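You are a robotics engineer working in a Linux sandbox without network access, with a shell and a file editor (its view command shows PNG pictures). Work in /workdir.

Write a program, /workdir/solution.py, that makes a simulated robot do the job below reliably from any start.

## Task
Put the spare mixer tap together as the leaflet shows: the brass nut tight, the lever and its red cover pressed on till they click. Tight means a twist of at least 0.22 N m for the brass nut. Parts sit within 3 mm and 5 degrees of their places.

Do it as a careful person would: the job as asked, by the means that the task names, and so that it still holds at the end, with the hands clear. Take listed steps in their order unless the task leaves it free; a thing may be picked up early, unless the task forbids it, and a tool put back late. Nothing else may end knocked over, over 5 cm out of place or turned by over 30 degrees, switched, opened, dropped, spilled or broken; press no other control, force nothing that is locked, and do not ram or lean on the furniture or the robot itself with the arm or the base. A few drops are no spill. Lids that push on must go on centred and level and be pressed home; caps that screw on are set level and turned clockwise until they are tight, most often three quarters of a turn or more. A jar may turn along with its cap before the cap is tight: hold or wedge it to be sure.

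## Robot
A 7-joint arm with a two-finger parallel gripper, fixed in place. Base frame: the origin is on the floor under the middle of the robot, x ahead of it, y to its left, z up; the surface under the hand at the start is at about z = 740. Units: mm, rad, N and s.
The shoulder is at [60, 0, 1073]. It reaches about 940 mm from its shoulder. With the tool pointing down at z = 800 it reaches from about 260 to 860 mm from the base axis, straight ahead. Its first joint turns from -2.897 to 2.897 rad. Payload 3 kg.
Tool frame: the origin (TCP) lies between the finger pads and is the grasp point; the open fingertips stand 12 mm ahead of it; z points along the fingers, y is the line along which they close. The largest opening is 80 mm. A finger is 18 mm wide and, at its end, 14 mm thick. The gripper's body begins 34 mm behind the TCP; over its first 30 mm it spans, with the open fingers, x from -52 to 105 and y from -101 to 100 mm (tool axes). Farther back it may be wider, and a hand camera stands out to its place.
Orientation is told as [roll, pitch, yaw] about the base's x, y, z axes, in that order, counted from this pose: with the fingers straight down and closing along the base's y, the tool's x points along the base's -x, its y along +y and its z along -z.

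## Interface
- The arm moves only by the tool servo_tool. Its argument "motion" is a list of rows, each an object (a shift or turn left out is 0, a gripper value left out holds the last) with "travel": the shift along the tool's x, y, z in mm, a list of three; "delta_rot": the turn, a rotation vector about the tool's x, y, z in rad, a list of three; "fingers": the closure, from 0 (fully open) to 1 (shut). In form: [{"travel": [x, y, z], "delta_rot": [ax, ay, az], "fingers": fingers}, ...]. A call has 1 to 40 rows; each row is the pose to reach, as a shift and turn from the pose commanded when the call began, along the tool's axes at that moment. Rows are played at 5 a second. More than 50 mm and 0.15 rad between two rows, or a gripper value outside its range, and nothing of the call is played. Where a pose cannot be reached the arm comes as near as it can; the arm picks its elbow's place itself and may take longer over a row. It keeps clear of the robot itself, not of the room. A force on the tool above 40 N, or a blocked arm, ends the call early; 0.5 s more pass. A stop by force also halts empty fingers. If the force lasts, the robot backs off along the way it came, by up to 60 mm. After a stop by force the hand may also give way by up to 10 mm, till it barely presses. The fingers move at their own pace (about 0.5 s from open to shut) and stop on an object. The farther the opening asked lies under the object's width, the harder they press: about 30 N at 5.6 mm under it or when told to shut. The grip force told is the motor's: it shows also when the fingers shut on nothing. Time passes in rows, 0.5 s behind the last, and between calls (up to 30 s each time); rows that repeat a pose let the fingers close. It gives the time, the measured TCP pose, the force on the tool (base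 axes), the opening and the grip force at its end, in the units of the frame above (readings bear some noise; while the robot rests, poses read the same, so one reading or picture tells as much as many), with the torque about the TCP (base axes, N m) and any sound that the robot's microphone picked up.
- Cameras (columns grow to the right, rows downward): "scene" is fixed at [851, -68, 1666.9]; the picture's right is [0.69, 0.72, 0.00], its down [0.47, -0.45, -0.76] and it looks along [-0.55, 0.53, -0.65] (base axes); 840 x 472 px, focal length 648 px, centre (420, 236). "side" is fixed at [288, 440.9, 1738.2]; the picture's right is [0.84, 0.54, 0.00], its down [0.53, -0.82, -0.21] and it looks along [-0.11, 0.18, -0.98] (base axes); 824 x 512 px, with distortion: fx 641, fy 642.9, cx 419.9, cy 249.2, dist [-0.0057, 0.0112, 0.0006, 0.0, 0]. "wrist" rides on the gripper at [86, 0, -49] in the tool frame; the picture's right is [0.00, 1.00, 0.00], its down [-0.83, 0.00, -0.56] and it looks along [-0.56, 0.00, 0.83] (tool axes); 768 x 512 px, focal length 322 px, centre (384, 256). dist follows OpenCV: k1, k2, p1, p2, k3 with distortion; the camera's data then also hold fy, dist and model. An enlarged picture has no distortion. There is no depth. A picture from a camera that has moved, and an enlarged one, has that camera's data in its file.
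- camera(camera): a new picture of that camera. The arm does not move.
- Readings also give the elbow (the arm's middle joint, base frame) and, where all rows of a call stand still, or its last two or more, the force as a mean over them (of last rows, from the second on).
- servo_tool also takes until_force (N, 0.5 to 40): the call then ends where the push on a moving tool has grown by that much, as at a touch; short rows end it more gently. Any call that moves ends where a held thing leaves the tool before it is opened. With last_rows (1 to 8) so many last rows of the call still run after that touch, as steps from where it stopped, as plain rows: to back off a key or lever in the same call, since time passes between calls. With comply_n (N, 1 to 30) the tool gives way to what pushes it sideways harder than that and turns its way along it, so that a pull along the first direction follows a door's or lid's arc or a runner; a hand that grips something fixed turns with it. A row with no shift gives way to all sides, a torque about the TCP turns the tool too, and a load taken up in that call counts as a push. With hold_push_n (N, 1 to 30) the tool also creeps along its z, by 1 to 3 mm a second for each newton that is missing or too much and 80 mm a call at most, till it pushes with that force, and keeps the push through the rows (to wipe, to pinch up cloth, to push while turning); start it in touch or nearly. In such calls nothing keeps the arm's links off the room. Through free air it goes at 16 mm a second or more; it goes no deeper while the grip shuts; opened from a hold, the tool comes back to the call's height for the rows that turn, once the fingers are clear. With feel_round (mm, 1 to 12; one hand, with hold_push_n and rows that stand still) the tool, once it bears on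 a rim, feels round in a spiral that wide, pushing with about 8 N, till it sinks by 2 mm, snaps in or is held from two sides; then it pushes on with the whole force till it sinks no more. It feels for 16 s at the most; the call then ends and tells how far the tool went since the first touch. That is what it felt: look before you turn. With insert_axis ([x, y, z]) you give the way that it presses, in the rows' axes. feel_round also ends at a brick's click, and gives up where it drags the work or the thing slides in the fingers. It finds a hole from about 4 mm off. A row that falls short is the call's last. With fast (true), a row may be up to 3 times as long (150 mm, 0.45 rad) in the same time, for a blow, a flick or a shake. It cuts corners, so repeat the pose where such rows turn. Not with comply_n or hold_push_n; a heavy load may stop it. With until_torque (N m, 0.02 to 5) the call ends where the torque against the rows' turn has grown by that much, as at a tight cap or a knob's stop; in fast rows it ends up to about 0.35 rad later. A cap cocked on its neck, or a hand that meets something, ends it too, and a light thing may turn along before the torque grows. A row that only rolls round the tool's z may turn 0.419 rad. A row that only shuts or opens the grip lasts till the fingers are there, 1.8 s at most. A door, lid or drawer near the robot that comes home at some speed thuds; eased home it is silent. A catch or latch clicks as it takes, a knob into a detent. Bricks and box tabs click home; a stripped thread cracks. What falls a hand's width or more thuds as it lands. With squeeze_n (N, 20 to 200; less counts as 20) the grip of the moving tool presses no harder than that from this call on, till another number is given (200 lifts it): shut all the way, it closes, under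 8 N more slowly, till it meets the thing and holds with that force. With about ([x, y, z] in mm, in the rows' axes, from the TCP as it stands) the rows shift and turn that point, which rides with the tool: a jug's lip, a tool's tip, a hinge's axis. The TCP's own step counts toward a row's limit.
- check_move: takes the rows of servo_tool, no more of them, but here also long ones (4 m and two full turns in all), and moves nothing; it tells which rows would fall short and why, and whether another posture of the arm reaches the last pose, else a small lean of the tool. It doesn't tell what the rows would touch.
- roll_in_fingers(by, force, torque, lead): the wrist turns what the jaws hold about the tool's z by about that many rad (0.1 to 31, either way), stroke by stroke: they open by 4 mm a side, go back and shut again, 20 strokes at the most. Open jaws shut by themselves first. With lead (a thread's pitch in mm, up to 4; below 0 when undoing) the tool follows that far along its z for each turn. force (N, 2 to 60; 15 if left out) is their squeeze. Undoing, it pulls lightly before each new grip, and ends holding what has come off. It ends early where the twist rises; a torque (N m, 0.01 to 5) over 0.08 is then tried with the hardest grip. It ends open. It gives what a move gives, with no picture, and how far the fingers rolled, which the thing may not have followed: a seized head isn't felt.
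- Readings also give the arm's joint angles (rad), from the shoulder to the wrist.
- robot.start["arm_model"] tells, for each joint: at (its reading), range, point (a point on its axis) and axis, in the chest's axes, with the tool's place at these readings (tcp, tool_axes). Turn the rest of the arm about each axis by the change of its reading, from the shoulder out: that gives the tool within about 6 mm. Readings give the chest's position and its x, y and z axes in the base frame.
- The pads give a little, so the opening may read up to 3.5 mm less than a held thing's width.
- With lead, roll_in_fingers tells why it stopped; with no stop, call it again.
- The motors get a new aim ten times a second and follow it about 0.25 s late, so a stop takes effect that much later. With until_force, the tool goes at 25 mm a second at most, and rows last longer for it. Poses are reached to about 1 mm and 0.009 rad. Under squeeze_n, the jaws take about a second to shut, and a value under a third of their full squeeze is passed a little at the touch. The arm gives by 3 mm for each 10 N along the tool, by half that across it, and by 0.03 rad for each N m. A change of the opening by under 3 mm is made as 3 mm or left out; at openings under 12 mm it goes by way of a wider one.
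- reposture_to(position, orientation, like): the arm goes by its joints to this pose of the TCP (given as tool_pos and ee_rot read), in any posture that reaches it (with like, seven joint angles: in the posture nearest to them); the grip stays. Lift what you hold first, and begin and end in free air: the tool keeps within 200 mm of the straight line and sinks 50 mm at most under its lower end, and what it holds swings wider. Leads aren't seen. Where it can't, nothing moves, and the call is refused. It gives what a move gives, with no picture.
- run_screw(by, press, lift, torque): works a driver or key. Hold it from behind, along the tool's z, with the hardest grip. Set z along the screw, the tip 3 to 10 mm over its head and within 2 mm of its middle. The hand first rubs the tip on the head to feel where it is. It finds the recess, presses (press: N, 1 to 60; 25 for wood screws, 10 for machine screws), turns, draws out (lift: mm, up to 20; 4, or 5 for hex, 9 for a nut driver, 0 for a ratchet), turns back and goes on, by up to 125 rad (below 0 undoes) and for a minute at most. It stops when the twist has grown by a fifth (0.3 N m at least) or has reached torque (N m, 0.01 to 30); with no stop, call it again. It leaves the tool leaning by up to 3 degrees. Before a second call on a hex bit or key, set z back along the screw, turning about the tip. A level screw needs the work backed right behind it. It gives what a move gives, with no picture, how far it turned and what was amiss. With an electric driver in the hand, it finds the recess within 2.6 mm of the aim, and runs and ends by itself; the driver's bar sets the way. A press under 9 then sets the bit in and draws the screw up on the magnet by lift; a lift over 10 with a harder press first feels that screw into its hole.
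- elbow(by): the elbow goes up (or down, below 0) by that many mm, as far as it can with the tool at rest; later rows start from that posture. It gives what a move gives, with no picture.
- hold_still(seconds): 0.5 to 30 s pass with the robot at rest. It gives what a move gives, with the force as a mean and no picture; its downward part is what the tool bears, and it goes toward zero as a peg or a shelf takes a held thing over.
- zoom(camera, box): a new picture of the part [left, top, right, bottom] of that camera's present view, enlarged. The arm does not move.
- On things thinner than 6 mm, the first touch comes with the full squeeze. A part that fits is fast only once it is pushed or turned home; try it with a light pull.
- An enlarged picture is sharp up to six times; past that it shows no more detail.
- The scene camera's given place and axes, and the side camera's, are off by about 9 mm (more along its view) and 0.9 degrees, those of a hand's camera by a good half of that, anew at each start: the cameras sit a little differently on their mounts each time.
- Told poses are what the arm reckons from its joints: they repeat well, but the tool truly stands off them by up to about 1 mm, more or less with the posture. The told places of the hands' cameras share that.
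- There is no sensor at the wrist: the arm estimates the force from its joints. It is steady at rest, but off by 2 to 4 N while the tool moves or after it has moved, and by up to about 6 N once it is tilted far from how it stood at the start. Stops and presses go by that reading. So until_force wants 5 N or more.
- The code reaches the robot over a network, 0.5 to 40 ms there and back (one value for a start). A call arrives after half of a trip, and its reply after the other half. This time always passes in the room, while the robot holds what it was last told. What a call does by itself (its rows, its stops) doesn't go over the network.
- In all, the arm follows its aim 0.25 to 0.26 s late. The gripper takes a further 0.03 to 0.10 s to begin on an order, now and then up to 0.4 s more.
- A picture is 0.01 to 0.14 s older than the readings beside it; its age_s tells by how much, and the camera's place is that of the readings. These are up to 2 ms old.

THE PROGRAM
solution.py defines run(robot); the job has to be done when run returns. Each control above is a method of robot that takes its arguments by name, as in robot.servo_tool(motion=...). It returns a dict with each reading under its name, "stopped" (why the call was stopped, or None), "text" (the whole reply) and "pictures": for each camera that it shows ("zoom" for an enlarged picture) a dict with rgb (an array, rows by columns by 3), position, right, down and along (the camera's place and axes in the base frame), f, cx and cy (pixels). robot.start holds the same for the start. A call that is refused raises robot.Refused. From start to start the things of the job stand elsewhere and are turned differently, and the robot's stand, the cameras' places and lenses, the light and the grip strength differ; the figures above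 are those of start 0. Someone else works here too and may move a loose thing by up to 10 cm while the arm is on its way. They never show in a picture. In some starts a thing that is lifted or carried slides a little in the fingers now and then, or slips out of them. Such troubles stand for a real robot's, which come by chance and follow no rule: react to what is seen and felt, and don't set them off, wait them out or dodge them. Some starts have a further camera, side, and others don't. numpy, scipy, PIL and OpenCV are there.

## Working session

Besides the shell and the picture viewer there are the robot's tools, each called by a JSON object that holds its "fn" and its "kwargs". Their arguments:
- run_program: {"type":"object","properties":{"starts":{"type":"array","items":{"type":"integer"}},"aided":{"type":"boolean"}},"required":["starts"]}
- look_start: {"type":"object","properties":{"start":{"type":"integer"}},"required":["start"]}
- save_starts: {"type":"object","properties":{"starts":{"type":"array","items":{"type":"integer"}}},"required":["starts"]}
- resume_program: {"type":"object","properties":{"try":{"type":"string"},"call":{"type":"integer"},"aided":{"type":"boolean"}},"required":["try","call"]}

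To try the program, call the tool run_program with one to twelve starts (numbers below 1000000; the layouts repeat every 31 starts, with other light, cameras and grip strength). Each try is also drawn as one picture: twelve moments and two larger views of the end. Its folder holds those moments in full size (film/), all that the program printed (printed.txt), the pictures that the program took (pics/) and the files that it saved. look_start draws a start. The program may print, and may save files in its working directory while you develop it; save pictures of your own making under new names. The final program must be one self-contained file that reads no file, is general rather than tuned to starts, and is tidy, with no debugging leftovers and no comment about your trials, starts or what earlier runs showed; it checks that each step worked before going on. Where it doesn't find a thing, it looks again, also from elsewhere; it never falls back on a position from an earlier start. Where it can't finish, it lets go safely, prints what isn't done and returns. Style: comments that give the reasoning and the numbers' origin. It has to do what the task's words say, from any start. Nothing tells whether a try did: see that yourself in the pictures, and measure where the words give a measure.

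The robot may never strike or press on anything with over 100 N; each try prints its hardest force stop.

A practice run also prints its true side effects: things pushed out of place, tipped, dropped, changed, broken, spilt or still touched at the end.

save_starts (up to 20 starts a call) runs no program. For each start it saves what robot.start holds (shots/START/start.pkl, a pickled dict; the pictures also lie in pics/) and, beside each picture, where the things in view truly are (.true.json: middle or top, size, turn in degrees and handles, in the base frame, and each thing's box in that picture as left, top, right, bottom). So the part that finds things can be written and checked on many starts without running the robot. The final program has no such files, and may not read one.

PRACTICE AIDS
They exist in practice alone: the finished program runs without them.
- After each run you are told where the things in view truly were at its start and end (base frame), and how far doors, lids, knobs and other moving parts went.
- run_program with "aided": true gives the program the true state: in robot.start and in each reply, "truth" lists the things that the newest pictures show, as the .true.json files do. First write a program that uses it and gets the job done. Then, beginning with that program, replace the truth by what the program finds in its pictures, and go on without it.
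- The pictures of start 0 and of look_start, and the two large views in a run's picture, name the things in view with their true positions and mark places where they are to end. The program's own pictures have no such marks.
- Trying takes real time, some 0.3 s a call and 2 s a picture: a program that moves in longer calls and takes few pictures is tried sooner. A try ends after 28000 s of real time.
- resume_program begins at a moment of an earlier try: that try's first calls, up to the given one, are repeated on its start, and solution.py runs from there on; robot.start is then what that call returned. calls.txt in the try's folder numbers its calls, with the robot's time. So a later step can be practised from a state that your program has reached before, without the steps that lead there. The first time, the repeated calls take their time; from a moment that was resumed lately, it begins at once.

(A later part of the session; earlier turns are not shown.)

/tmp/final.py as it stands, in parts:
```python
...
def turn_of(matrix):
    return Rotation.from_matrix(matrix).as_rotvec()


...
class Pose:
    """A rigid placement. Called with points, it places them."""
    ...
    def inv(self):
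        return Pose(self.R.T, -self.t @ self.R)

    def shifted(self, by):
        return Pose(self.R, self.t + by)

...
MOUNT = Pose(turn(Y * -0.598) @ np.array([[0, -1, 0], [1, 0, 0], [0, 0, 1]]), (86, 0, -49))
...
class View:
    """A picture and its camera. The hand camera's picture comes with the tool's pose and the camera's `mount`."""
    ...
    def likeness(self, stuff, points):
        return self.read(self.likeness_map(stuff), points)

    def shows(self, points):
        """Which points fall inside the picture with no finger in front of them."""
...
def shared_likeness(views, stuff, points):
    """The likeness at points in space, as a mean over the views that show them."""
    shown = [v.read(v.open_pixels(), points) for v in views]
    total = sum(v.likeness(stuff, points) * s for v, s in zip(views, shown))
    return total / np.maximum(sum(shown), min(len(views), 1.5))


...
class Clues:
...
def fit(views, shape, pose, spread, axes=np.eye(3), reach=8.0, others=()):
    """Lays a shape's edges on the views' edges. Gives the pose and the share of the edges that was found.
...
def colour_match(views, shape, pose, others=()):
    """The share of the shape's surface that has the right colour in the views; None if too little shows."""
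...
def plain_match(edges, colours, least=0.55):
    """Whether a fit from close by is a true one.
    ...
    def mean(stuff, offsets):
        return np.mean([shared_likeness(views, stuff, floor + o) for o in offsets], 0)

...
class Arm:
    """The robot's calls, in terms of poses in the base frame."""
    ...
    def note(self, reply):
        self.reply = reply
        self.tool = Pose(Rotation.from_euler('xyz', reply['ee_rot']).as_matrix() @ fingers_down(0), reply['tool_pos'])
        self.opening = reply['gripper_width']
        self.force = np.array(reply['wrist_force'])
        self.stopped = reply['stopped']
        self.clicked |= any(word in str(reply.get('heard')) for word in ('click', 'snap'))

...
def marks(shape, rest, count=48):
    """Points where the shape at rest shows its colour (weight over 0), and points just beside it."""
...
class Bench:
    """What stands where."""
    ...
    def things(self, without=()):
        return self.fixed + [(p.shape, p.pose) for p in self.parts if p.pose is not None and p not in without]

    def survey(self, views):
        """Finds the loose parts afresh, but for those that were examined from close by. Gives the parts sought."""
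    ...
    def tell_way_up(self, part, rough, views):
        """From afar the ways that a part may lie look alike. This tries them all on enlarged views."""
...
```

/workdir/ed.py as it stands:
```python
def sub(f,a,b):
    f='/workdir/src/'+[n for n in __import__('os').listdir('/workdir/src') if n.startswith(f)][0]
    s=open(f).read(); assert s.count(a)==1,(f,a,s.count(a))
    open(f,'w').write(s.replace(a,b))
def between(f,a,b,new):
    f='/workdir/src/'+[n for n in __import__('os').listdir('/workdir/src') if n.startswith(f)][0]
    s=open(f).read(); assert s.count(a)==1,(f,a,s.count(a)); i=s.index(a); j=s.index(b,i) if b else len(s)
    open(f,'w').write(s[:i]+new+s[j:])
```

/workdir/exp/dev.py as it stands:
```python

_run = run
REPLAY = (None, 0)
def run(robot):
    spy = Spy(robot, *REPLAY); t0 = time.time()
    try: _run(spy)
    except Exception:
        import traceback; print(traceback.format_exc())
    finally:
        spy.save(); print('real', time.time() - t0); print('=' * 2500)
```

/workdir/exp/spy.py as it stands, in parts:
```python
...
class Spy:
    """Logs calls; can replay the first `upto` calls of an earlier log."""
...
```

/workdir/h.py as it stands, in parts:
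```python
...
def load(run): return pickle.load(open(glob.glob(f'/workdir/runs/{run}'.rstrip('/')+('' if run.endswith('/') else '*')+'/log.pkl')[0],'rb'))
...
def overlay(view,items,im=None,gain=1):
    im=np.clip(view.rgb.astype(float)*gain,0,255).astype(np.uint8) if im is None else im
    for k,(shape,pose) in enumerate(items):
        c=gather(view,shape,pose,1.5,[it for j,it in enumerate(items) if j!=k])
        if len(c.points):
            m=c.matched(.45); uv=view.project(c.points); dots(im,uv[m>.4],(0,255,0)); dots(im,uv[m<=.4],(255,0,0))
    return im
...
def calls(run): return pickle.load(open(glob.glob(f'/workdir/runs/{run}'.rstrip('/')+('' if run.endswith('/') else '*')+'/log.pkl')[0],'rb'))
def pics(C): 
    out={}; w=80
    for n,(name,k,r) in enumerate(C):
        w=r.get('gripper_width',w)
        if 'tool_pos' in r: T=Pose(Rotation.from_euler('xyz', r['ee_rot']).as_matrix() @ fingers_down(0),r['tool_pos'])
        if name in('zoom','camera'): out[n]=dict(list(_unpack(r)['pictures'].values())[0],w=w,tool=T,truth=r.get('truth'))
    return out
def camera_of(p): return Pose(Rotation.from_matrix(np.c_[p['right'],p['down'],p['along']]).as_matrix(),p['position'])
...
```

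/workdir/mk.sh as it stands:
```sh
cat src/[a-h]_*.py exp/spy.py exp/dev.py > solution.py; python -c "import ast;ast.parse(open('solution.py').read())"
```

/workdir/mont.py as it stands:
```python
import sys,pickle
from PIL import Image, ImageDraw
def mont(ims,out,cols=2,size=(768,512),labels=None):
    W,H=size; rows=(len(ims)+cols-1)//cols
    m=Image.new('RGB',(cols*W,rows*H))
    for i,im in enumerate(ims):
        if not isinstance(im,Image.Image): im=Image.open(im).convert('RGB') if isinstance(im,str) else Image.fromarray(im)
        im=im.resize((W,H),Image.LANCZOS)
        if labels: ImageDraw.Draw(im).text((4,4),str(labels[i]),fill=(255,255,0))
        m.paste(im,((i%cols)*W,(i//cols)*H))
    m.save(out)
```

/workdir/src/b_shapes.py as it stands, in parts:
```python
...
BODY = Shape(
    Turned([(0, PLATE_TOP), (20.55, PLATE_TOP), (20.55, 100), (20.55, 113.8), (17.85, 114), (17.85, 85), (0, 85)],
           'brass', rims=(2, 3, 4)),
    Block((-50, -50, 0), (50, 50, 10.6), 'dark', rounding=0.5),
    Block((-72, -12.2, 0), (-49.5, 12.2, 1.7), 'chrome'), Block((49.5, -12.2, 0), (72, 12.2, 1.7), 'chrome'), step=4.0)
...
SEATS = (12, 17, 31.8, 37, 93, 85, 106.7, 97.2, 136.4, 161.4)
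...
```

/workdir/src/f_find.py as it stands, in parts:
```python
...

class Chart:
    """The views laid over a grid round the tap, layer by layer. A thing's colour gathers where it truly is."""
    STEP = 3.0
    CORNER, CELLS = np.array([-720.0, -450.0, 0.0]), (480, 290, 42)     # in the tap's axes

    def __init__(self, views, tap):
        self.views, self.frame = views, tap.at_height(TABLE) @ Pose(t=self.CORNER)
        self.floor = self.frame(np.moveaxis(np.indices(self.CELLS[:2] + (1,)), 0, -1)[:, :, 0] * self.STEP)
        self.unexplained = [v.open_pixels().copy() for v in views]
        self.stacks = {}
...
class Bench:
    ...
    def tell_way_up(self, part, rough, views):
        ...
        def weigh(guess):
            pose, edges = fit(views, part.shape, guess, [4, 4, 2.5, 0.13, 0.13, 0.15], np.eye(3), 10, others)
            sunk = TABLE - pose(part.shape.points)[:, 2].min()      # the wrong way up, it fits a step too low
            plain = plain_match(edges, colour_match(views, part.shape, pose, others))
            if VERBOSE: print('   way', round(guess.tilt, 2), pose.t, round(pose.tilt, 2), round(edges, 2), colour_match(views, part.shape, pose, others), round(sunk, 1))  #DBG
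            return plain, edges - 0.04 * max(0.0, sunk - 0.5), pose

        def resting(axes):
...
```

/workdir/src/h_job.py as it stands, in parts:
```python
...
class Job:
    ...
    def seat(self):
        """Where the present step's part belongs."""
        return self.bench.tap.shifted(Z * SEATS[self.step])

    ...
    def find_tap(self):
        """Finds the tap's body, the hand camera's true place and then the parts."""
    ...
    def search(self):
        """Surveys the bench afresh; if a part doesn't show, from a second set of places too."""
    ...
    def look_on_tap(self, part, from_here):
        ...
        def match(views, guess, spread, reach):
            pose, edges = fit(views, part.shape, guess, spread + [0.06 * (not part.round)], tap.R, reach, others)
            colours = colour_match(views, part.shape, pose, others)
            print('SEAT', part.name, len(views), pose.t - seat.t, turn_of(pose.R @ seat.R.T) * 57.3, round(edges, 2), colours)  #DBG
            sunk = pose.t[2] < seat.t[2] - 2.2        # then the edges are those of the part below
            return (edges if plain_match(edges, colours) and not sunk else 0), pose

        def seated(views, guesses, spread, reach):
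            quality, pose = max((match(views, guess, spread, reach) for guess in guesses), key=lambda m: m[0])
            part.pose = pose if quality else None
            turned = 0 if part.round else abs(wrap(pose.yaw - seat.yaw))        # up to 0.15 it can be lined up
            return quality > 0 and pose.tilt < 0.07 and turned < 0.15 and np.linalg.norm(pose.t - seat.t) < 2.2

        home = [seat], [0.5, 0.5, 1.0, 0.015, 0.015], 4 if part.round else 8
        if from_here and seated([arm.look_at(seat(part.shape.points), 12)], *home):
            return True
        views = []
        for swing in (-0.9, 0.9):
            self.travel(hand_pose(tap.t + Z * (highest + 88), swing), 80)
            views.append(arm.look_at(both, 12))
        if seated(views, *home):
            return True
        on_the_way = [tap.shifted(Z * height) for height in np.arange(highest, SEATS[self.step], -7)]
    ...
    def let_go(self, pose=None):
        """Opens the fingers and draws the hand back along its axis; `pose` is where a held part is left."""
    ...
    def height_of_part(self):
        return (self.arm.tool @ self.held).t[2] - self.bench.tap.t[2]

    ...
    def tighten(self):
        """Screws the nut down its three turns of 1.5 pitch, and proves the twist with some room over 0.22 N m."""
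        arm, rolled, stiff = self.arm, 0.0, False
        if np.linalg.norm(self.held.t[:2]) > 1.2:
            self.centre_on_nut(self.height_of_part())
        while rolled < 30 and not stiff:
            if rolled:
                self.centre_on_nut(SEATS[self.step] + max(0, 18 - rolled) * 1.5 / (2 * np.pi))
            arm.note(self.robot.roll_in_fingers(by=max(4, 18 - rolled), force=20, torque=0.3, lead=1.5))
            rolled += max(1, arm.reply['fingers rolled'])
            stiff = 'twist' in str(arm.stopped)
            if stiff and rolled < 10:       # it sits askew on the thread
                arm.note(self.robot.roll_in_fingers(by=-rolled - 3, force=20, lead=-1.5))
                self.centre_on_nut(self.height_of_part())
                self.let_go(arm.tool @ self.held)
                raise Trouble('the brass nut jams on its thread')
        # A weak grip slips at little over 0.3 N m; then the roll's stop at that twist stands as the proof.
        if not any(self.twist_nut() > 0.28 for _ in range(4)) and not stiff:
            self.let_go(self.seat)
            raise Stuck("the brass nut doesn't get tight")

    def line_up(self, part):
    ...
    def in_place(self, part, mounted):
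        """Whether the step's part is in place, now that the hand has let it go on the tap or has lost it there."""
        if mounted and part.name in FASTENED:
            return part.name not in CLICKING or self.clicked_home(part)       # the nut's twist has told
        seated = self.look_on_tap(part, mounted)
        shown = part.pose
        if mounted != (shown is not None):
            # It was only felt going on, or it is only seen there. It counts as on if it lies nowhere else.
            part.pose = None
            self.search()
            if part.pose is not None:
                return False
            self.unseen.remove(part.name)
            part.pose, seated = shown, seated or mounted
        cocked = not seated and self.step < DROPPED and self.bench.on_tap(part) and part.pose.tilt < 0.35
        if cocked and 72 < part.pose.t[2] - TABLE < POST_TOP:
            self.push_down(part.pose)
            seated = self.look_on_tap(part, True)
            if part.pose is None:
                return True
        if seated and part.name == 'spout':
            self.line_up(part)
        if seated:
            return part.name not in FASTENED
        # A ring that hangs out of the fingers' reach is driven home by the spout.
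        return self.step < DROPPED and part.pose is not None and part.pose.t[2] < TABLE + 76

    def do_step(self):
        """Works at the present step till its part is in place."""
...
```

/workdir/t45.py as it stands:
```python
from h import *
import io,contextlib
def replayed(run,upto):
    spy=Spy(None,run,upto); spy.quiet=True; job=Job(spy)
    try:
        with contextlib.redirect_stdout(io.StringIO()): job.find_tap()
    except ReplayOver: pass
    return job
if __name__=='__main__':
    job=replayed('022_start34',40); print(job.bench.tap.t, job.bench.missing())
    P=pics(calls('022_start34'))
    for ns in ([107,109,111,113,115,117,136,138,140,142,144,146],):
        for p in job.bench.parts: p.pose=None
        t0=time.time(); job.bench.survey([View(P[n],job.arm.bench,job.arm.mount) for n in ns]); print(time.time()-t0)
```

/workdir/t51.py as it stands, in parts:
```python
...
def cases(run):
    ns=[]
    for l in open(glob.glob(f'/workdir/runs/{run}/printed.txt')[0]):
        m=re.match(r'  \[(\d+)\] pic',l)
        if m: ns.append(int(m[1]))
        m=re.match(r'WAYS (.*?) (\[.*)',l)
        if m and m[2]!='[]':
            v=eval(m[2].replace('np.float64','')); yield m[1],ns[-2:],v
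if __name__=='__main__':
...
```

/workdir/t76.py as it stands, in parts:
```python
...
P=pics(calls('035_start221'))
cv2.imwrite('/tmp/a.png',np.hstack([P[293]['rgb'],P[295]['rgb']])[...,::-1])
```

```bash
cd /workdir && export OMP_NUM_THREADS=1 && grep 'SEAT slip' runs/038*/printed.txt | head -5; cat > t78.py <<'EOF'
# replays whole runs offline and saves every tell_way_up / look_on_tap case
from h import *
import io,contextlib
out=sys.stdout
def contrast(views, shape, pose):
    points, stuffs, weights = marks(shape, Pose(pose.R))
    return sum(shared_likeness(views, s, points[stuffs == s] + pose.t) @ weights[stuffs == s] for s in set(stuffs))
play0=Arm.play; tw=Bench.tell_way_up
for run_ in sys.argv[1:]:
    spy=Spy(None,run_,10**6); spy.quiet=True; job=Job(spy)
    rng = np.random.default_rng(int(abs(hash(tuple(spy.start['joint angles']))) % 10**6)); dropped=set()
    def play2(arm, poses, opening=None, **o):
        if job.part is not None and len(poses) > 12 and not o and id(job.part) not in dropped and rng.random() < 0.4:
            dropped.add(id(job.part)); k = int(rng.integers(1, len(poses)))
            steps = [arm.tool.inv() @ p for p in (poses + poses[-1:] * 3)[:k + 3]]
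            if len(steps) <= 40 and all(np.linalg.norm(turn_of(s.R)) < 2.9 for s in steps):
                arm.note(arm.robot.servo_tool(motion=[])); play0(arm, [arm.tool] * 3, 0); return False
        return play0(arm, poses, opening, **o)
    Arm.play=play2 if run_.startswith('035') else play0
    def tw2(b,part,rough,views):
        tw(b,part,rough,views)
        p=part.pose
        print(run_,spy.n,part.name,None if p is None else (p.t.round(),round(p.tilt,2),round(fit(views,part.shape,p,[.1]*3+[.001]*3,reach=1,others=b.things([part]))[1],2),round(colour_match(views,part.shape,p,b.things([part])) or 0,2),'contrast',round(contrast(views,part.shape,p),2)),file=out,flush=True)
    Bench.tell_way_up=tw2
    try:
        with contextlib.redirect_stdout(io.StringIO()):
            job.find_tap()
            for job.step in range(10): job.do_step()
    except (ReplayOver,Stuck) as e: print(run_,'over',spy.n,len(spy.old),file=out)
EOF
(timeout 570 python t78.py 035_start217 035_start221 035_start229 > /tmp/o1 2>&1 & timeout 570 python t78.py 035_start219 035_start223 035_start225 > /tmp/o2 2>&1; wait); cat /tmp/o1 /tmp/o2 | sed 's/np.float64//g;s/array//g'
```

```text
SEAT slip ring 1 [-0.02 -0.45  0.36] [-0.03 -0.    0.  ] 0.76 0.4519312083721161
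SEAT slip ring 1 [-0.65  0.12  0.59] [-0.29 -1.32 -0.  ] 0.79 0.40246203541755676
035_start217 49 spout (([429., 474., 747.]), 0.27, 0.69, 0.94, 'contrast', (0.9))
035_start217 79 base seal (([ 56., 572., 760.]), 0.0, 0.91, 0.94, 'contrast', (0.82))
035_start217 108 base seal (([ 55., 572., 760.]), 0.0, 0.91, 0.89, 'contrast', (0.77))
035_start217 162 plinth ring (([341., 601., 740.]), 0.0, 0.82, 1.0, 'contrast', (1.0))
035_start217 255 lever (([322., 801., 740.]), 0.0, 0.61, 0.9, 'contrast', (0.68))
035_start217 279 lever (([319., 712., 740.]), 0.0, 0.7, 0.87, 'contrast', (0.77))
035_start217 327 slip ring (([218., 701., 740.]), 0.0, 0.59, 0.56, 'contrast', (0.54))
035_start217 358 slip ring (([394., 447., 740.]), 0.0, 0.66, 0.61, 'contrast', (0.68))
035_start217 405 cartridge (([445., 683., 740.]), 0.0, 0.55, 0.75, 'contrast', (0.44))
035_start217 434 cartridge (([444., 686., 740.]), 0.0, 0.54, 0.74, 'contrast', (0.44))
035_start217 478 brass nut (([210., 482., 740.]), 0.0, 0.92, 0.94, 'contrast', (0.78))
035_start221 91 slip ring (([632., 199., 760.]), 0.0, 0.96, 0.62, 'contrast', (0.68))
035_start221 220 brass nut (([777.,  20., 740.]), 0.0, 0.91, 0.97, 'contrast', (0.86))
035_start221 311 dome cover None
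035_start221 332 dome cover None
035_start221 over 334 334
035_start229 73 plinth ring (([333., 434., 740.]), 0.0, 0.81, 0.95, 'contrast', (0.95))
035_start229 137 spout (([-134.,  639.,  766.]), 1.53, 0.54, 0.93, 'contrast', (0.7))
035_start229 197 red cover (([497., 442., 740.]), 0.0, 0.85, 0.91, 'contrast', (0.84))
035_start229 270 cartridge (([243., 732., 740.]), 0.0, 0.83, 0.71, 'contrast', (0.49))
035_start219 104 slip ring (([ 28., 647., 760.]), 0.0, 0.96, 0.59, 'contrast', (0.68))
035_start219 196 red cover (([455., 520., 740.]), 0.0, 0.86, 0.93, 'contrast', (0.9))
035_start219 261 cartridge (([329., 557., 740.]), 0.0, 0.84, 0.76, 'contrast', (0.42))
035_start219 376 dome cover (([321., 654., 740.]), 0.0, 0.74, 0.99, 'contrast', (1.0))
035_start223 55 base seal (([118., 592., 754.]), 0.25, 0.9, 0.91, 'contrast', (0.8))
035_start223 135 slip ring (([158., 660., 748.]), 0.23, 0.92, 0.66, 'contrast', (0.63))
035_start223 186 cartridge (([454., 642., 740.]), 0.0, 0.8, 0.68, 'contrast', (0.4))
035_start223 246 slip ring (([ 98., 755., 760.]), 0.0, 0.61, 0.57, 'contrast', (0.62))
035_start223 374 dome cover (([337., 384., 740.]), 0.0, 0.68, 1.0, 'contrast', (0.99))
035_start223 428 lever (([473., 591., 740.]), 0.0, 0.67, 0.88, 'contrast', (0.8))
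035_start225 90 slip ring (([ 36., 741., 760.]), 0.0, 0.95, 0.63, 'contrast', (0.67))
035_start225 123 slip ring (([ 48., 652., 760.]), 0.0, 0.96, 0.62, 'contrast', (0.68))
035_start225 172 red cover (([288., 794., 740.]), 0.0, 0.83, 0.92, 'contrast', (0.81))
035_start225 191 red cover (([382., 765., 740.]), 0.0, 0.82, 0.95, 'contrast', (0.85))
035_start225 235 spout (([-25., 660., 762.]), 0.36, 0.66, 0.94, 'contrast', (0.84))
035_start225 332 brass nut (([343., 765., 756.]), 3.13, 0.88, 0.92, 'contrast', (0.85))
035_start225 361 brass nut (([129., 387., 764.]), 1.58, 0.9, 0.94, 'contrast', (0.75))
```

```bash
cd /workdir && export OMP_NUM_THREADS=1 && cat > t79.py <<'EOF'
from t45 import *
def contrast(views, shape, pose):
    points, stuffs, weights = marks(shape, Pose(pose.R))
    return sum(shared_likeness(views, s, points[stuffs == s] + pose.t) @ weights[stuffs == s] for s in set(stuffs))
job=replayed('038_start28',40); B=job.bench; tap=B.tap
def V(n):
    d='runs/037_start28/pics/%03d_zoom'%n
    p=json.load(open(d+'.json')); p['rgb']=cv2.imread(d+'.png')[...,::-1].copy(); p['tool']=camera_of(p)@MOUNT.inv()
    return View(p,job.arm.bench,job.arm.mount)
for k in range(2): B.parts[k].pose=tap.shifted(Z*SEATS[k]); B.parts[k].fitted=True
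part=B.parts[2]; second=B.parts[4]
if np.linalg.norm(second.pose.t[:2]-[169,674])>20: part.pose,second.pose=second.pose,part.pose
others=B.things([part]); seat=tap.shifted(Z*SEATS[2]); ims=[]
for ns in ([101],[104,106],[149]):
  for dz in (0,5):
    views=[V(n) for n in ns]
    pose,e=fit(views,part.shape,seat.shifted(Z*dz),[.5,.5,1,.015,.015,0],tap.R,4,others)
    print(ns,dz,pose.t-seat.t,round(pose.tilt,3),round(e,2),colour_match(views,part.shape,pose,others),contrast(views,part.shape,pose))
    if dz==0: ims.append(overlay(views[0],[(part.shape,pose)]+[(BODY,tap)]))
cv2.imwrite('/tmp/a.png',np.hstack(ims[:2])[...,::-1])
part.pose=None; part.lost=True
B.survey([V(n) for n in (109,111,113,115,118,120)])
if part.pose is not None:
    views=[V(123),V(125)]; rough=part.pose; part.pose=None
    B.tell_way_up(part,rough,views)
    if part.pose is not None: print(part.pose.t,contrast(views,part.shape,part.pose),colour_match(views,part.shape,part.pose))
EOF
python t79.py | sed 's/np.float64//g;s/array//g'
```

```text
[101] 0 [ 0.87 -0.67  0.16] 0.001 0.59 0.2585263252258301 0.1254756455309689
[101] 5 [ 0.46 -1.25  2.28] 0.012 0.57 0.2539580166339874 0.10924686483728388
[104, 106] 0 [ 0.51 -0.56  0.45] 0.005 0.57 0.18591240048408508 0.09231102753741044
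[104, 106] 5 [ 0.43 -0.78  2.42] 0.005 0.58 0.1830572783946991 0.0885065616845774
[149] 0 [ 0.18 -1.1  -1.21] 0.006 0.4 0.6996145248413086 0.40401614674677444
[149] 5 [ 0.9  -1.5   4.95] 0.004 0.58 0.7338643670082092 0.37824607551253087
FOUND slip ring False ((1.2), ([169.26, 672.59, 760.28]), 0.0)
FOUND slip ring False None
FOUND dome cover False ((1.03), ([500.31, 713.74, 739.85]), 0.0)
FOUND cartridge False ((1.1), ([586.71, 606.98, 739.63]), 0.0)
FOUND spout False ((1.16), ([ -4.52, 571.84, 752.28]), 0.0)
FOUND lever False ((1.11), ([501.39, 483.86, 739.52]), 0.0)
FOUND brass nut False ((1.08), ([317.33, 741.95, 739.57]), 0.0)
FOUND red cover False ((1.14), ([407.51, 647.99, 739.52]), 0.0)
FOUND slip ring True ((0.26), ([-458.36,  840.8 ,  747.78]), 0.3)
WAYS slip ring [(1, 0.37, 0.93, [-459.0, 836.0, 757.0]), (0, 0.23, 2.54, [-452.0, 845.0, 758.0]), (0, 0.23, 0.76, [-461.0, 843.0, 760.0]), (0, 0.22, 0.72, [-459.0, 842.0, 760.0])]
[-458.65  834.1   755.59] 0.6693101725317983 0.9998960494995117
```

View /tmp/a.png

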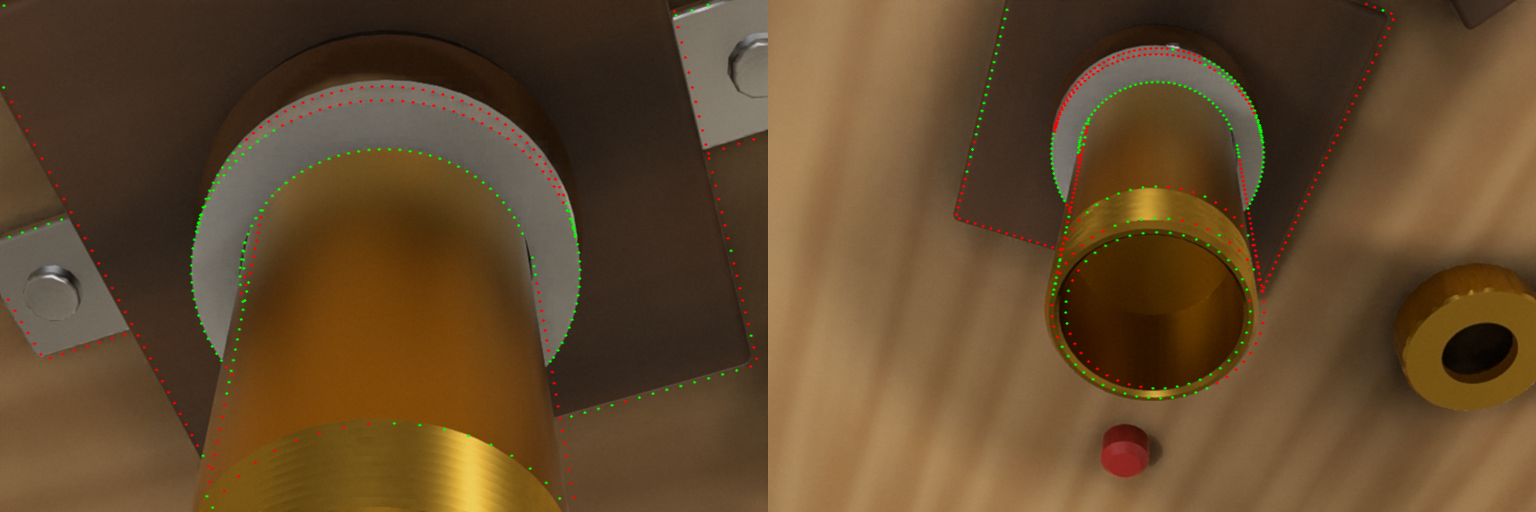

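```bash
cd /workdir && export OMP_NUM_THREADS=1 && cat > /tmp/e4.py <<'EOF'
import sys; sys.path.insert(0,'/workdir')
from ed import *
sub('f','''class Chart:
''','''def stands_out(views, shape, pose):
    """Whether the views show other colours round the shape than its own. Round a patch of paper they don't."""
    points, stuffs, weights = marks(shape, Pose(pose.R))
    beside = [(s, pose.t + points[(stuffs == s) & (weights < 0)]) for s in set(stuffs[weights < 0])]
    share = max(np.concatenate([v.shows(p) * (1 - v.likeness(s, p)) for s, p in beside]).mean() for v in views)
    stands_out.share = share  #DBG
    return share > 0.35


class Chart:
''')
sub('f','''            return plain, edges - 0.04 * max(0.0, sunk - 0.5), pose
''','''            return plain and stands_out(views, part.shape, pose), edges - 0.04 * max(0.0, sunk - 0.5), pose
''')
sub('h','''        if mounted != (shown is not None):
            # It was only felt going on, or it is only seen there. It counts as on if it lies nowhere else.
''','''        if mounted and shown is None and part.recipe.entry - part.recipe.release > 20:
            seated = True       # the hand took it too far down its guide to come off, and it doesn't hang on the way
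        elif mounted != (shown is not None):
            # It was only felt going on, or it is only seen there. It counts as on if it lies nowhere else.
''')
EOF
python /tmp/e4.py; cat >> t79.py <<'EOF'
print('share',stands_out.share, part.pose)
EOF
python t79.py | tail -3 | sed 's/np.float64//g;s/array//g'
cat > t80.py <<'EOF'
# all on-tap looks that passed from here: fit at the seat and 5 above it
from t45 import *
import re
for run_ in sys.argv[1:]:
    job=replayed(run_,40); B=job.bench; tap=B.tap; C=calls(run_); P=pics(C)
    for p in B.parts: p.pose=None
    last=None; step=0; row=[]
    for l in open(glob.glob(f'runs/{run_}*/printed.txt')[0]):
        m=re.match(r'  \[(\d+)\] pic',l)
        if m: last=int(m.group(1))
        if l.startswith('===== '): step=int(l.split()[1])
        if l.startswith('SEAT') and re.search(r' 1 \[',l) and step in (3,4,5,7):
            for k in range(10): B.parts[k].pose=tap.shifted(Z*SEATS[k]) if k<step else None
            part=B.parts[step]; others=B.things([part]); seat=tap.shifted(Z*SEATS[step])
            v=[View(P[last],job.arm.bench,job.arm.mount,P[last]['w'])]; r=[]
            for dz in (0,5):
                pose,e=fit(v,part.shape,seat.shifted(Z*dz),[.5,.5,1,.015,.015,.06*(not part.round)],tap.R,4 if part.round else 8,others)
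                r.append('%.1f/%.2f'%(pose.t[2]-seat.t[2],e))
            row.append(f'{step}: '+' '.join(r))
    print(run_,' | '.join(row),flush=True)
EOF
(timeout 500 python t80.py 034_start202 034_start203 034_start204 034_start205 034_start206 034_start195 033_start17 033_start48 > /tmp/o1 2>&1 & timeout 500 python t80.py 034_start197 034_start199 038_start28 035_start217 035_start219 035_start223 035_start225 035_start229 > /tmp/o2 2>&1; wait); cat /tmp/o1 /tmp/o2
cat >> t79.py <<'EOF'
for k in range(10): B.parts[k].pose=tap.shifted(Z*SEATS[k]) if k<3 else None
part=B.parts[3]; seat=tap.shifted(Z*SEATS[3])
for dz in (0,5):
    pose,e=fit([V(218)],part.shape,seat.shifted(Z*dz),[.5,.5,1,.015,.015,.06],tap.R,8,B.things([part])); print('high spout',dz,pose.t-seat.t,e)
EOF
python t79.py | tail -2
```

```text
WAYS slip ring [(1, 0.37, 0.93, [-459.0, 836.0, 757.0]), (0, 0.23, 2.54, [-452.0, 845.0, 758.0]), (0, 0.23, 0.76, [-461.0, 843.0, 760.0]), (0, 0.22, 0.72, [-459.0, 842.0, 760.0])]
[-458.65  834.1   755.59] 0.6693101725317983 0.9998960494995117
share 0.38539183 <h.Pose object at 0x7f89c39eb590>
034_start202 3: -0.2/0.51 4.6/0.45 | 4: 0.2/0.78 2.3/0.66 | 5: 0.4/0.71 3.0/0.61 | 7: 0.5/0.87 2.7/0.74
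034_start203 3: 0.2/0.56 4.6/0.46 | 4: 0.1/0.78 1.2/0.73 | 5: 0.4/0.71 2.8/0.63 | 7: 0.0/0.78 2.8/0.47
034_start204 3: 0.3/0.57 4.3/0.52 | 4: 0.2/0.81 2.1/0.75 | 5: 0.4/0.71 2.9/0.59 | 7: 0.4/0.87 3.0/0.66
034_start205 3: 0.4/0.63 4.1/0.56 | 4: 0.1/0.86 2.2/0.70 | 5: 0.3/0.74 2.7/0.65 | 7: 0.1/0.87 2.6/0.65
034_start206 3: 0.0/0.53 4.6/0.45 | 4: 0.5/0.77 2.4/0.70 | 5: 0.5/0.67 3.0/0.59 | 7: 0.4/0.83 2.5/0.65
034_start195 3: 0.6/0.61 4.5/0.48 | 4: 0.2/0.83 1.3/0.77 | 5: 0.6/0.72 2.8/0.63 | 7: 0.2/0.81 1.9/0.73
033_start17 3: 0.3/0.60 3.9/0.51 | 4: -0.1/0.79 0.7/0.76 | 5: 0.3/0.73 2.7/0.63 | 7: -0.0/0.78 3.4/0.57
033_start48 3: 0.1/0.59 5.9/0.48 | 4: 0.6/0.72 2.5/0.64 | 5: 0.8/0.69 2.8/0.60 | 7: 0.2/0.70 3.9/0.52
034_start197 3: 0.2/0.64 4.4/0.51 | 4: -0.1/0.86 1.7/0.76 | 5: 0.3/0.75 2.7/0.63 | 7: 0.5/0.90 2.2/0.78
034_start199 3: -0.2/0.69 4.4/0.50 | 4: -0.2/0.77 1.4/0.68 | 5: 0.4/0.74 2.7/0.67 | 7: 0.3/0.87 3.2/0.62
038_start28 3: 0.5/0.58 4.7/0.46 | 4: 0.6/0.79 1.3/0.79 | 5: 0.7/0.71 2.9/0.65 | 7: 0.8/0.77 3.7/0.57
035_start217 3: 0.4/0.56 4.7/0.46 | 4: 0.1/0.83 1.2/0.80 | 5: 0.5/0.71 3.0/0.65 | 7: 0.1/0.86 2.1/0.75
035_start219 3: 0.5/0.64 4.1/0.46 | 4: 0.2/0.85 2.6/0.67 | 5: 0.3/0.73 2.6/0.60 | 7: 0.4/0.84 2.0/0.73
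035_start223 3: 0.2/0.49 4.3/0.45 | 4: 0.4/0.81 1.8/0.75 | 5: 0.5/0.69 2.8/0.60 | 7: 0.1/0.74 3.2/0.52
035_start225 3: 0.4/0.59 4.4/0.47 | 4: 0.2/0.84 2.6/0.67 | 5: 0.4/0.69 3.0/0.60 | 7: 0.2/0.84 2.7/0.58
035_start229 3: 0.2/0.60 4.1/0.47 | 4: -0.0/0.85 1.3/0.77 | 5: 0.2/0.72 2.8/0.66 | 7: 0.1/0.80 3.3/0.60
high spout 0 [-0.33 -0.51  0.49] 0.5613054877139212
high spout 5 [-0.09 -0.5   5.42] 0.6160971138167224
```

```bash
cd /workdir && export OMP_NUM_THREADS=1 && sed -i "s/'contrast',round(contrast(views,part.shape,p),2))/'share',stands_out(views,part.shape,p),round(float(stands_out.share),2))/" t78.py && (timeout 570 python t78.py 035_start217 035_start229 034_start199 > /tmp/o1 2>&1 & timeout 570 python t78.py 035_start219 035_start223 035_start225 034_start202 > /tmp/o2 2>&1; wait); cat /tmp/o1 /tmp/o2 | sed 's/np.float64//g;s/array//g;s/035_start//;s/(\[[^]]*\])//'; grep -h WAYS runs/0[23]*/printed.txt | grep '\[(1,' | sed 's/WAYS \([a-z ]*\) \[(1, \([0-9.]*\),.*/\1 \2/' | sort | awk '{k=$1 $2; if ($NF<0.66) a[k]=a[k]" "$NF; n[k]++} END{for(k in n) print k, n[k], a[k]}' | sed 's/[0-9.]* \([0-9]* \)/ \1/' | head -40
```

```text
217 49 spout (, 0.27, 0.69, 0.94, 'share', np.True_, 1.0)
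217 79 base seal (, 0.0, 0.91, 0.94, 'share', np.True_, 0.94)
217 108 base seal (, 0.0, 0.91, 0.89, 'share', np.True_, 0.93)
217 162 plinth ring (, 0.0, 0.82, 1.0, 'share', np.True_, 1.0)
217 255 lever (, 0.0, 0.61, 0.9, 'share', np.True_, 0.94)
217 279 lever (, 0.0, 0.7, 0.87, 'share', np.True_, 0.96)
217 327 slip ring (, 0.0, 0.59, 0.56, 'share', np.True_, 1.0)
217 358 slip ring (, 0.0, 0.66, 0.61, 'share', np.True_, 1.0)
217 405 cartridge (, 0.0, 0.55, 0.75, 'share', np.True_, 0.94)
217 434 cartridge (, 0.0, 0.54, 0.74, 'share', np.True_, 0.94)
217 478 brass nut (, 0.0, 0.92, 0.94, 'share', np.True_, 1.0)
229 73 plinth ring (, 0.0, 0.81, 0.95, 'share', np.True_, 1.0)
229 137 spout (, 1.53, 0.54, 0.93, 'share', np.True_, 0.89)
229 197 red cover (, 0.0, 0.85, 0.91, 'share', np.True_, 1.0)
229 270 cartridge (, 0.0, 0.83, 0.71, 'share', np.True_, 0.98)
034_start199 79 plinth ring (, 0.0, 0.83, 1.0, 'share', np.True_, 1.0)
034_start199 353 lever (, 2.76, 0.68, 0.9, 'share', np.True_, 0.81)
219 104 slip ring (, 0.0, 0.96, 0.59, 'share', np.True_, 1.0)
219 196 red cover (, 0.0, 0.86, 0.93, 'share', np.True_, 1.0)
219 261 cartridge (, 0.0, 0.84, 0.76, 'share', np.True_, 0.94)
219 376 dome cover (, 0.0, 0.74, 0.99, 'share', np.True_, 1.0)
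223 55 base seal (, 0.25, 0.9, 0.91, 'share', np.True_, 0.99)
223 135 slip ring (, 0.23, 0.92, 0.66, 'share', np.True_, 1.0)
223 186 cartridge (, 0.0, 0.8, 0.68, 'share', np.True_, 0.93)
223 246 slip ring (, 0.0, 0.61, 0.57, 'share', np.True_, 1.0)
223 374 dome cover (, 0.0, 0.68, 1.0, 'share', np.True_, 1.0)
223 428 lever (, 0.0, 0.67, 0.88, 'share', np.True_, 1.0)
225 90 slip ring (, 0.0, 0.95, 0.63, 'share', np.True_, 1.0)
225 123 slip ring (, 0.0, 0.96, 0.62, 'share', np.True_, 1.0)
225 172 red cover (, 0.0, 0.83, 0.92, 'share', np.True_, 1.0)
225 191 red cover (, 0.0, 0.82, 0.95, 'share', np.True_, 1.0)
225 235 spout (, 0.36, 0.66, 0.94, 'share', np.True_, 0.98)
225 332 brass nut (, 3.13, 0.88, 0.92, 'share', np.True_, 0.97)
spout 1 
lever 1 
cartridge 2 
baseseal 5 
spout 1 
cartridge 2 
brassnut 7 
spout 1  0.5
lever 1 
lever 1 
slipring 10 
lever 2 
spout 1  0.61
spout 1  0.43
spout 1 
plinthring 8 
domecover 7 
lever 1 
lever 4 
cartridge 1 
spout 1 
redcover 5 
lever 1 
```

```bash
cd /workdir && export OMP_NUM_THREADS=1 && cat > /tmp/e5.py <<'EOF'
import sys; sys.path.insert(0,'/workdir')
from ed import *
between('f','def stands_out(','class Chart:','''def stands_out(views, shape, pose):
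    """Whether a view shows other colours round the shape than its own.

    That holds for 0.8 or more of the points round a part, and for about 0.4 round a patch of a leaflet.
    """
    points, stuffs, weights = marks(shape, Pose(pose.R))
    beside = [(s, pose.t + points[(stuffs == s) & (weights < 0)]) for s in set(stuffs[weights < 0])]
    return any(np.concatenate([v.shows(p) * (1 - v.likeness(s, p)) for s, p in beside]).mean() > 0.6 for v in views)


''')
sub('f','''            plain = plain_match(edges, colour_match(views, part.shape, pose, others))
''','''            colours = stands_out(views, part.shape, pose) and colour_match(views, part.shape, pose, others)
''')
sub('f','''            return plain and stands_out(views, part.shape, pose), edges - 0.04 * max(0.0, sunk - 0.5), pose
''','''            return plain_match(edges, colours), edges - 0.04 * max(0.0, sunk - 0.5), pose
''')
sub('h','''        home = [seat], [0.5, 0.5, 1.0, 0.015, 0.015], 4 if part.round else 8
''','''        # Straight sides match at any height. So where the hand felt it stop short, that guess competes.
        short = part.pose is not None and 2.5 < part.pose.t[2] - seat.t[2] < 12
        home = [seat] + [part.pose] * bool(short), [0.5, 0.5, 1.0, 0.015, 0.015], 4 if part.round else 8
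''')
sub('h','''        self.let_go(self.seat)
        self.pending = part, True
''','''        self.let_go(self.bench.tap.shifted(Z * max(self.height_of_part(), SEATS[self.step])))
        self.pending = part, True
''')
EOF
python /tmp/e5.py; sed -i "s/^print('share'.*//" t79.py; python t79.py | grep -A1 WAYS | cut -c1-150; grep -h '^DOWN' runs/034*/printed.txt | sed 's/\[.*//' | awk '{h=$NF; $NF=""; a[$0]=a[$0]" "sprintf("%.1f",h)} END{for(k in a) print k,a[k]}'; sed -n '/def in_place/,/def do_step/p' src/h_job.py
```

```text
WAYS slip ring [(0, 0.37, 0.93, [-459.0, 836.0, 757.0]), (0, 0.23, 2.54, [-452.0, 845.0, 758.0]), (0, 0.23, 0.76, [-461.0, 843.0, 760.0]), (0, 0.22, 0
high spout 0 [-0.33 -0.51  0.49] 0.5613054877139212
DOWN dome cover   96.8 97.1 97.3 96.9 96.6 97.4 96.9 96.8
DOWN base seal   114.0 113.2 112.9 112.5 112.9 114.2 113.5 113.8
DOWN lever   137.9 137.4 141.6 137.6 137.3 137.4 137.2 137.7
DOWN red cover   162.8 162.6 162.6 162.6 162.3 162.7 162.7 162.6
DOWN cartridge   85.0 84.8 85.0 84.7 84.9 84.9 85.1 84.9
DOWN spout   36.9 36.7 37.0 37.0 36.8 37.1 36.9 37.2
DOWN plinth ring   71.4 72.1 71.8 72.4 72.8 71.6 72.6 71.5
DOWN brass nut   111.5 111.6 113.5 111.7 111.8 111.6 111.5 111.6
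DOWN slip ring   76.9 92.4 77.3 94.8 77.0 92.8 77.3 92.2 76.6 94.3 77.4 92.6 77.4 93.0 76.5 95.3
    def in_place(self, part, mounted):
        """Whether the step's part is in place, now that the hand has let it go on the tap or has lost it there."""
        if mounted and part.name in FASTENED:
            return part.name not in CLICKING or self.clicked_home(part)       # the nut's twist has told
        seated = self.look_on_tap(part, mounted)
        shown = part.pose
        if mounted and shown is None and part.recipe.entry - part.recipe.release > 20:
            seated = True       # the hand took it too far down its guide to come off, and it doesn't hang on the way
        elif mounted != (shown is not None):
            # It was only felt going on, or it is only seen there. It counts as on if it lies nowhere else.
            part.pose = None
            self.search()
            if part.pose is not None:
                return False
            self.unseen.remove(part.name)
            part.pose, seated = shown, seated or mounted
        cocked = not seated and self.step < DROPPED and self.bench.on_tap(part) and part.pose.tilt < 0.35
        if cocked and 72 < part.pose.t[2] - TABLE < POST_TOP:
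            self.push_down(part.pose)
            seated = self.look_on_tap(part, True)
            if part.pose is None:
                return True
        if seated and part.name == 'spout':
            self.line_up(part)
        if seated:
            return part.name not in FASTENED
        # A ring that hangs out of the fingers' reach is driven home by the spout.
        return self.step < DROPPED and part.pose is not None and part.pose.t[2] < TABLE + 76

    def do_step(self):
```

```bash
cd /workdir && cat > marg.py <<'EOF'
import glob,re,sys,collections,numpy as np
D=collections.defaultdict(list)
for pat in sys.argv[1:]:
  for f in sorted(glob.glob(f'runs/{pat}*/printed.txt')):
    r=f.split('/')[1]; L=[l.rstrip() for l in open(f)]; first=True
    for i,l in enumerate(L):
        if l.startswith('====='): first=False
        m=re.match(r'(AGAIN|HELD|SEAT) ([a-z ]+?)( [12])? \[',l)
        if m:
            t=l.split(']')[-1].split(); e=float(t[0]); c=float(t[1]) if len(t)>1 and t[1]!='None' else 0
            if m.group(1)=='SEAT' and m.group(3)==' 2': continue
            D[m.group(1),m.group(2)].append((e,round(c,2),r[:3]+':'+r[9:]))
        m=re.match(r'FOUND ([a-z ]+) (False|True) (None|\(np.float64\(([0-9.]+))',l)
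        if m and first: D['FOUND',m.group(1)].append((float(m.group(4) or 0),m.group(2),r[:3]+':'+r[9:]))
        if l.startswith('TAP'): D['TAP',''].append((round(float(l.split(']')[1].split()[1]),2),'',r[:3]+':'+r[9:]))
        if l.startswith('TWIST'): D['TWIST',''].append((round(float(l.split()[1]),2),'',r[:3]+':'+r[9:]))
for k in sorted(D):
    v=sorted(D[k]); print(*k,len(v),'med',v[len(v)//2][0],' '.join(f'{e}/{c}@{r}' for e,c,r in v[:5]))
EOF
python marg.py 028 031 033 034 035 038
```

```text
AGAIN base seal 47 med 0.84 0.78/1.0@035:223 0.79/1.0@028:130 0.8/1.0@033:165 0.81/1.0@033:168 0.81/1.0@035:217
AGAIN brass nut 46 med 0.9 0.78/0.95@035:225 0.83/0.98@034:206 0.85/0.98@033:48 0.85/1.0@035:225 0.86/0.98@031:158
AGAIN cartridge 56 med 0.8 0.04/0.0@028:103 0.75/0.71@033:164 0.75/0.72@034:206 0.75/0.74@034:206 0.76/0.59@033:168
AGAIN dome cover 50 med 0.74 0.6/0.9@031:158 0.63/0.95@038:28 0.64/0.94@033:48 0.65/0.96@038:28 0.65/0.98@033:165
AGAIN lever 73 med 0.75 0.07/0.07@031:20 0.46/0.51@028:129 0.46/0.51@028:129 0.47/0.51@028:129 0.48/0.5@028:129
AGAIN plinth ring 55 med 0.84 0.07/0.13@031:19 0.78/0.92@028:129 0.78/0.93@033:48 0.78/0.94@034:203 0.79/0.93@033:164
AGAIN red cover 63 med 0.84 0.01/0.0@035:225 0.02/0.0@028:106 0.1/0.0@028:131 0.8/0.94@031:16 0.8/0.95@034:204
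AGAIN slip ring 100 med 0.93 0.87/0.38@033:168 0.89/0.6@028:131 0.89/0.71@033:168 0.9/0.07@034:202 0.9/0.24@034:202
AGAIN spout 75 med 0.65 0.24/0.39@033:168 0.27/0.35@028:106 0.44/0.9@034:199 0.44/0.94@035:229 0.48/0.88@034:199
FOUND base seal 40 med 1.23 1.17/False@033:164 1.17/False@033:48 1.18/False@033:164 1.19/False@031:158 1.19/False@034:202
FOUND brass nut 40 med 1.2 0.97/False@033:48 1.0/False@033:168 1.03/False@035:223 1.04/False@028:131 1.08/False@034:206
FOUND cartridge 40 med 1.07 0.92/False@034:206 0.94/False@033:165 0.98/False@028:103 0.98/False@033:164 0.99/False@033:164
FOUND dome cover 41 med 1.11 0.0/False@033:164 0.58/True@033:164 0.97/False@033:164 1.0/False@028:131 1.0/False@033:48
FOUND lever 40 med 1.14 0.93/False@035:217 0.96/False@028:93 1.03/False@033:168 1.05/False@033:164 1.05/False@033:164
FOUND plinth ring 40 med 1.2 0.79/False@035:223 0.85/False@028:130 0.85/False@033:161 1.11/False@033:48 1.13/False@033:17
FOUND red cover 40 med 1.18 1.02/False@034:206 1.09/False@033:164 1.1/False@028:128 1.1/False@033:164 1.1/False@035:223
FOUND slip ring 80 med 1.24 0.99/False@033:168 1.02/False@033:168 1.03/False@033:164 1.04/False@034:206 1.05/False@033:164
FOUND spout 40 med 1.1 0.79/False@035:225 0.82/False@028:132 0.97/False@033:168 1.0/False@028:93 1.01/False@035:217
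HELD base seal 39 med 0.89 0.86/0@034:206 0.87/0@028:103 0.87/0@028:132 0.87/0@033:162 0.87/0@033:165
HELD brass nut 39 med 0.86 0.83/0@028:130 0.83/0@033:164 0.83/0@033:168 0.83/0@035:217 0.84/0@028:93
HELD cartridge 40 med 0.82 0.37/0@031:19 0.74/0@033:48 0.77/0@033:165 0.77/0@033:168 0.78/0@028:129
HELD dome cover 39 med 0.76 0.33/0@034:205 0.68/0@028:128 0.68/0@031:17 0.69/0@028:129 0.7/0@033:17
HELD lever 42 med 0.78 0.68/0@034:206 0.71/0@033:164 0.72/0@035:229 0.73/0@028:131 0.73/0@033:48
HELD plinth ring 39 med 0.76 0.68/0@034:206 0.69/0@031:18 0.7/0@035:221 0.71/0@031:158 0.71/0@033:164
HELD red cover 39 med 0.92 0.86/0@035:229 0.9/0@028:130 0.9/0@031:18 0.9/0@033:17 0.9/0@035:225
HELD slip ring 77 med 0.81 0.75/0@033:48 0.76/0@028:132 0.76/0@033:164 0.76/0@033:48 0.77/0@033:164
HELD spout 43 med 0.77 0.24/0@033:48 0.26/0@028:103 0.27/0@028:103 0.39/0@033:48 0.66/0@035:221
SEAT base seal 48 med 0.79 0.12/0.54@033:162 0.2/0.04@034:199 0.2/0.09@028:128 0.21/0.09@033:168 0.22/0.0@028:129
SEAT cartridge 39 med 0.71 0.65/0.59@028:132 0.66/0.67@033:164 0.67/0.47@031:18 0.67/0.68@034:206 0.69/0.59@035:225
SEAT dome cover 38 med 0.83 0.7/0.97@033:48 0.74/0.96@035:223 0.77/0.97@038:28 0.77/0.98@033:164 0.78/0.97@033:17
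SEAT plinth ring 39 med 0.9 0.86/0.59@031:17 0.86/0.62@033:48 0.87/0.6@033:17 0.87/0.64@028:131 0.87/0.66@033:168
SEAT slip ring 77 med 0.8 0.64/0.22@034:204 0.65/0.45@033:168 0.68/0.15@028:129 0.71/0.2@031:158 0.72/0.57@031:16
SEAT spout 47 med 0.6 0.46/0.66@031:17 0.49/0.81@035:223 0.51/0.83@028:131 0.51/0.83@034:202 0.53/0.82@033:169
TAP  39 med 0.81 0.77/@028:130 0.77/@033:164 0.78/@033:168 0.78/@033:48 0.78/@034:204
TWIST  39 med 0.49 0.32/@033:169 0.36/@035:229 0.39/@028:128 0.39/@034:206 0.4/@031:158
```

```bash
cd /workdir && sh mk.sh && python mkfinal.py /tmp/final.py && cp -r src bak/src_j
```

```text
arg unused eye edges 232
arg unused up edges 232
2016 lines
```

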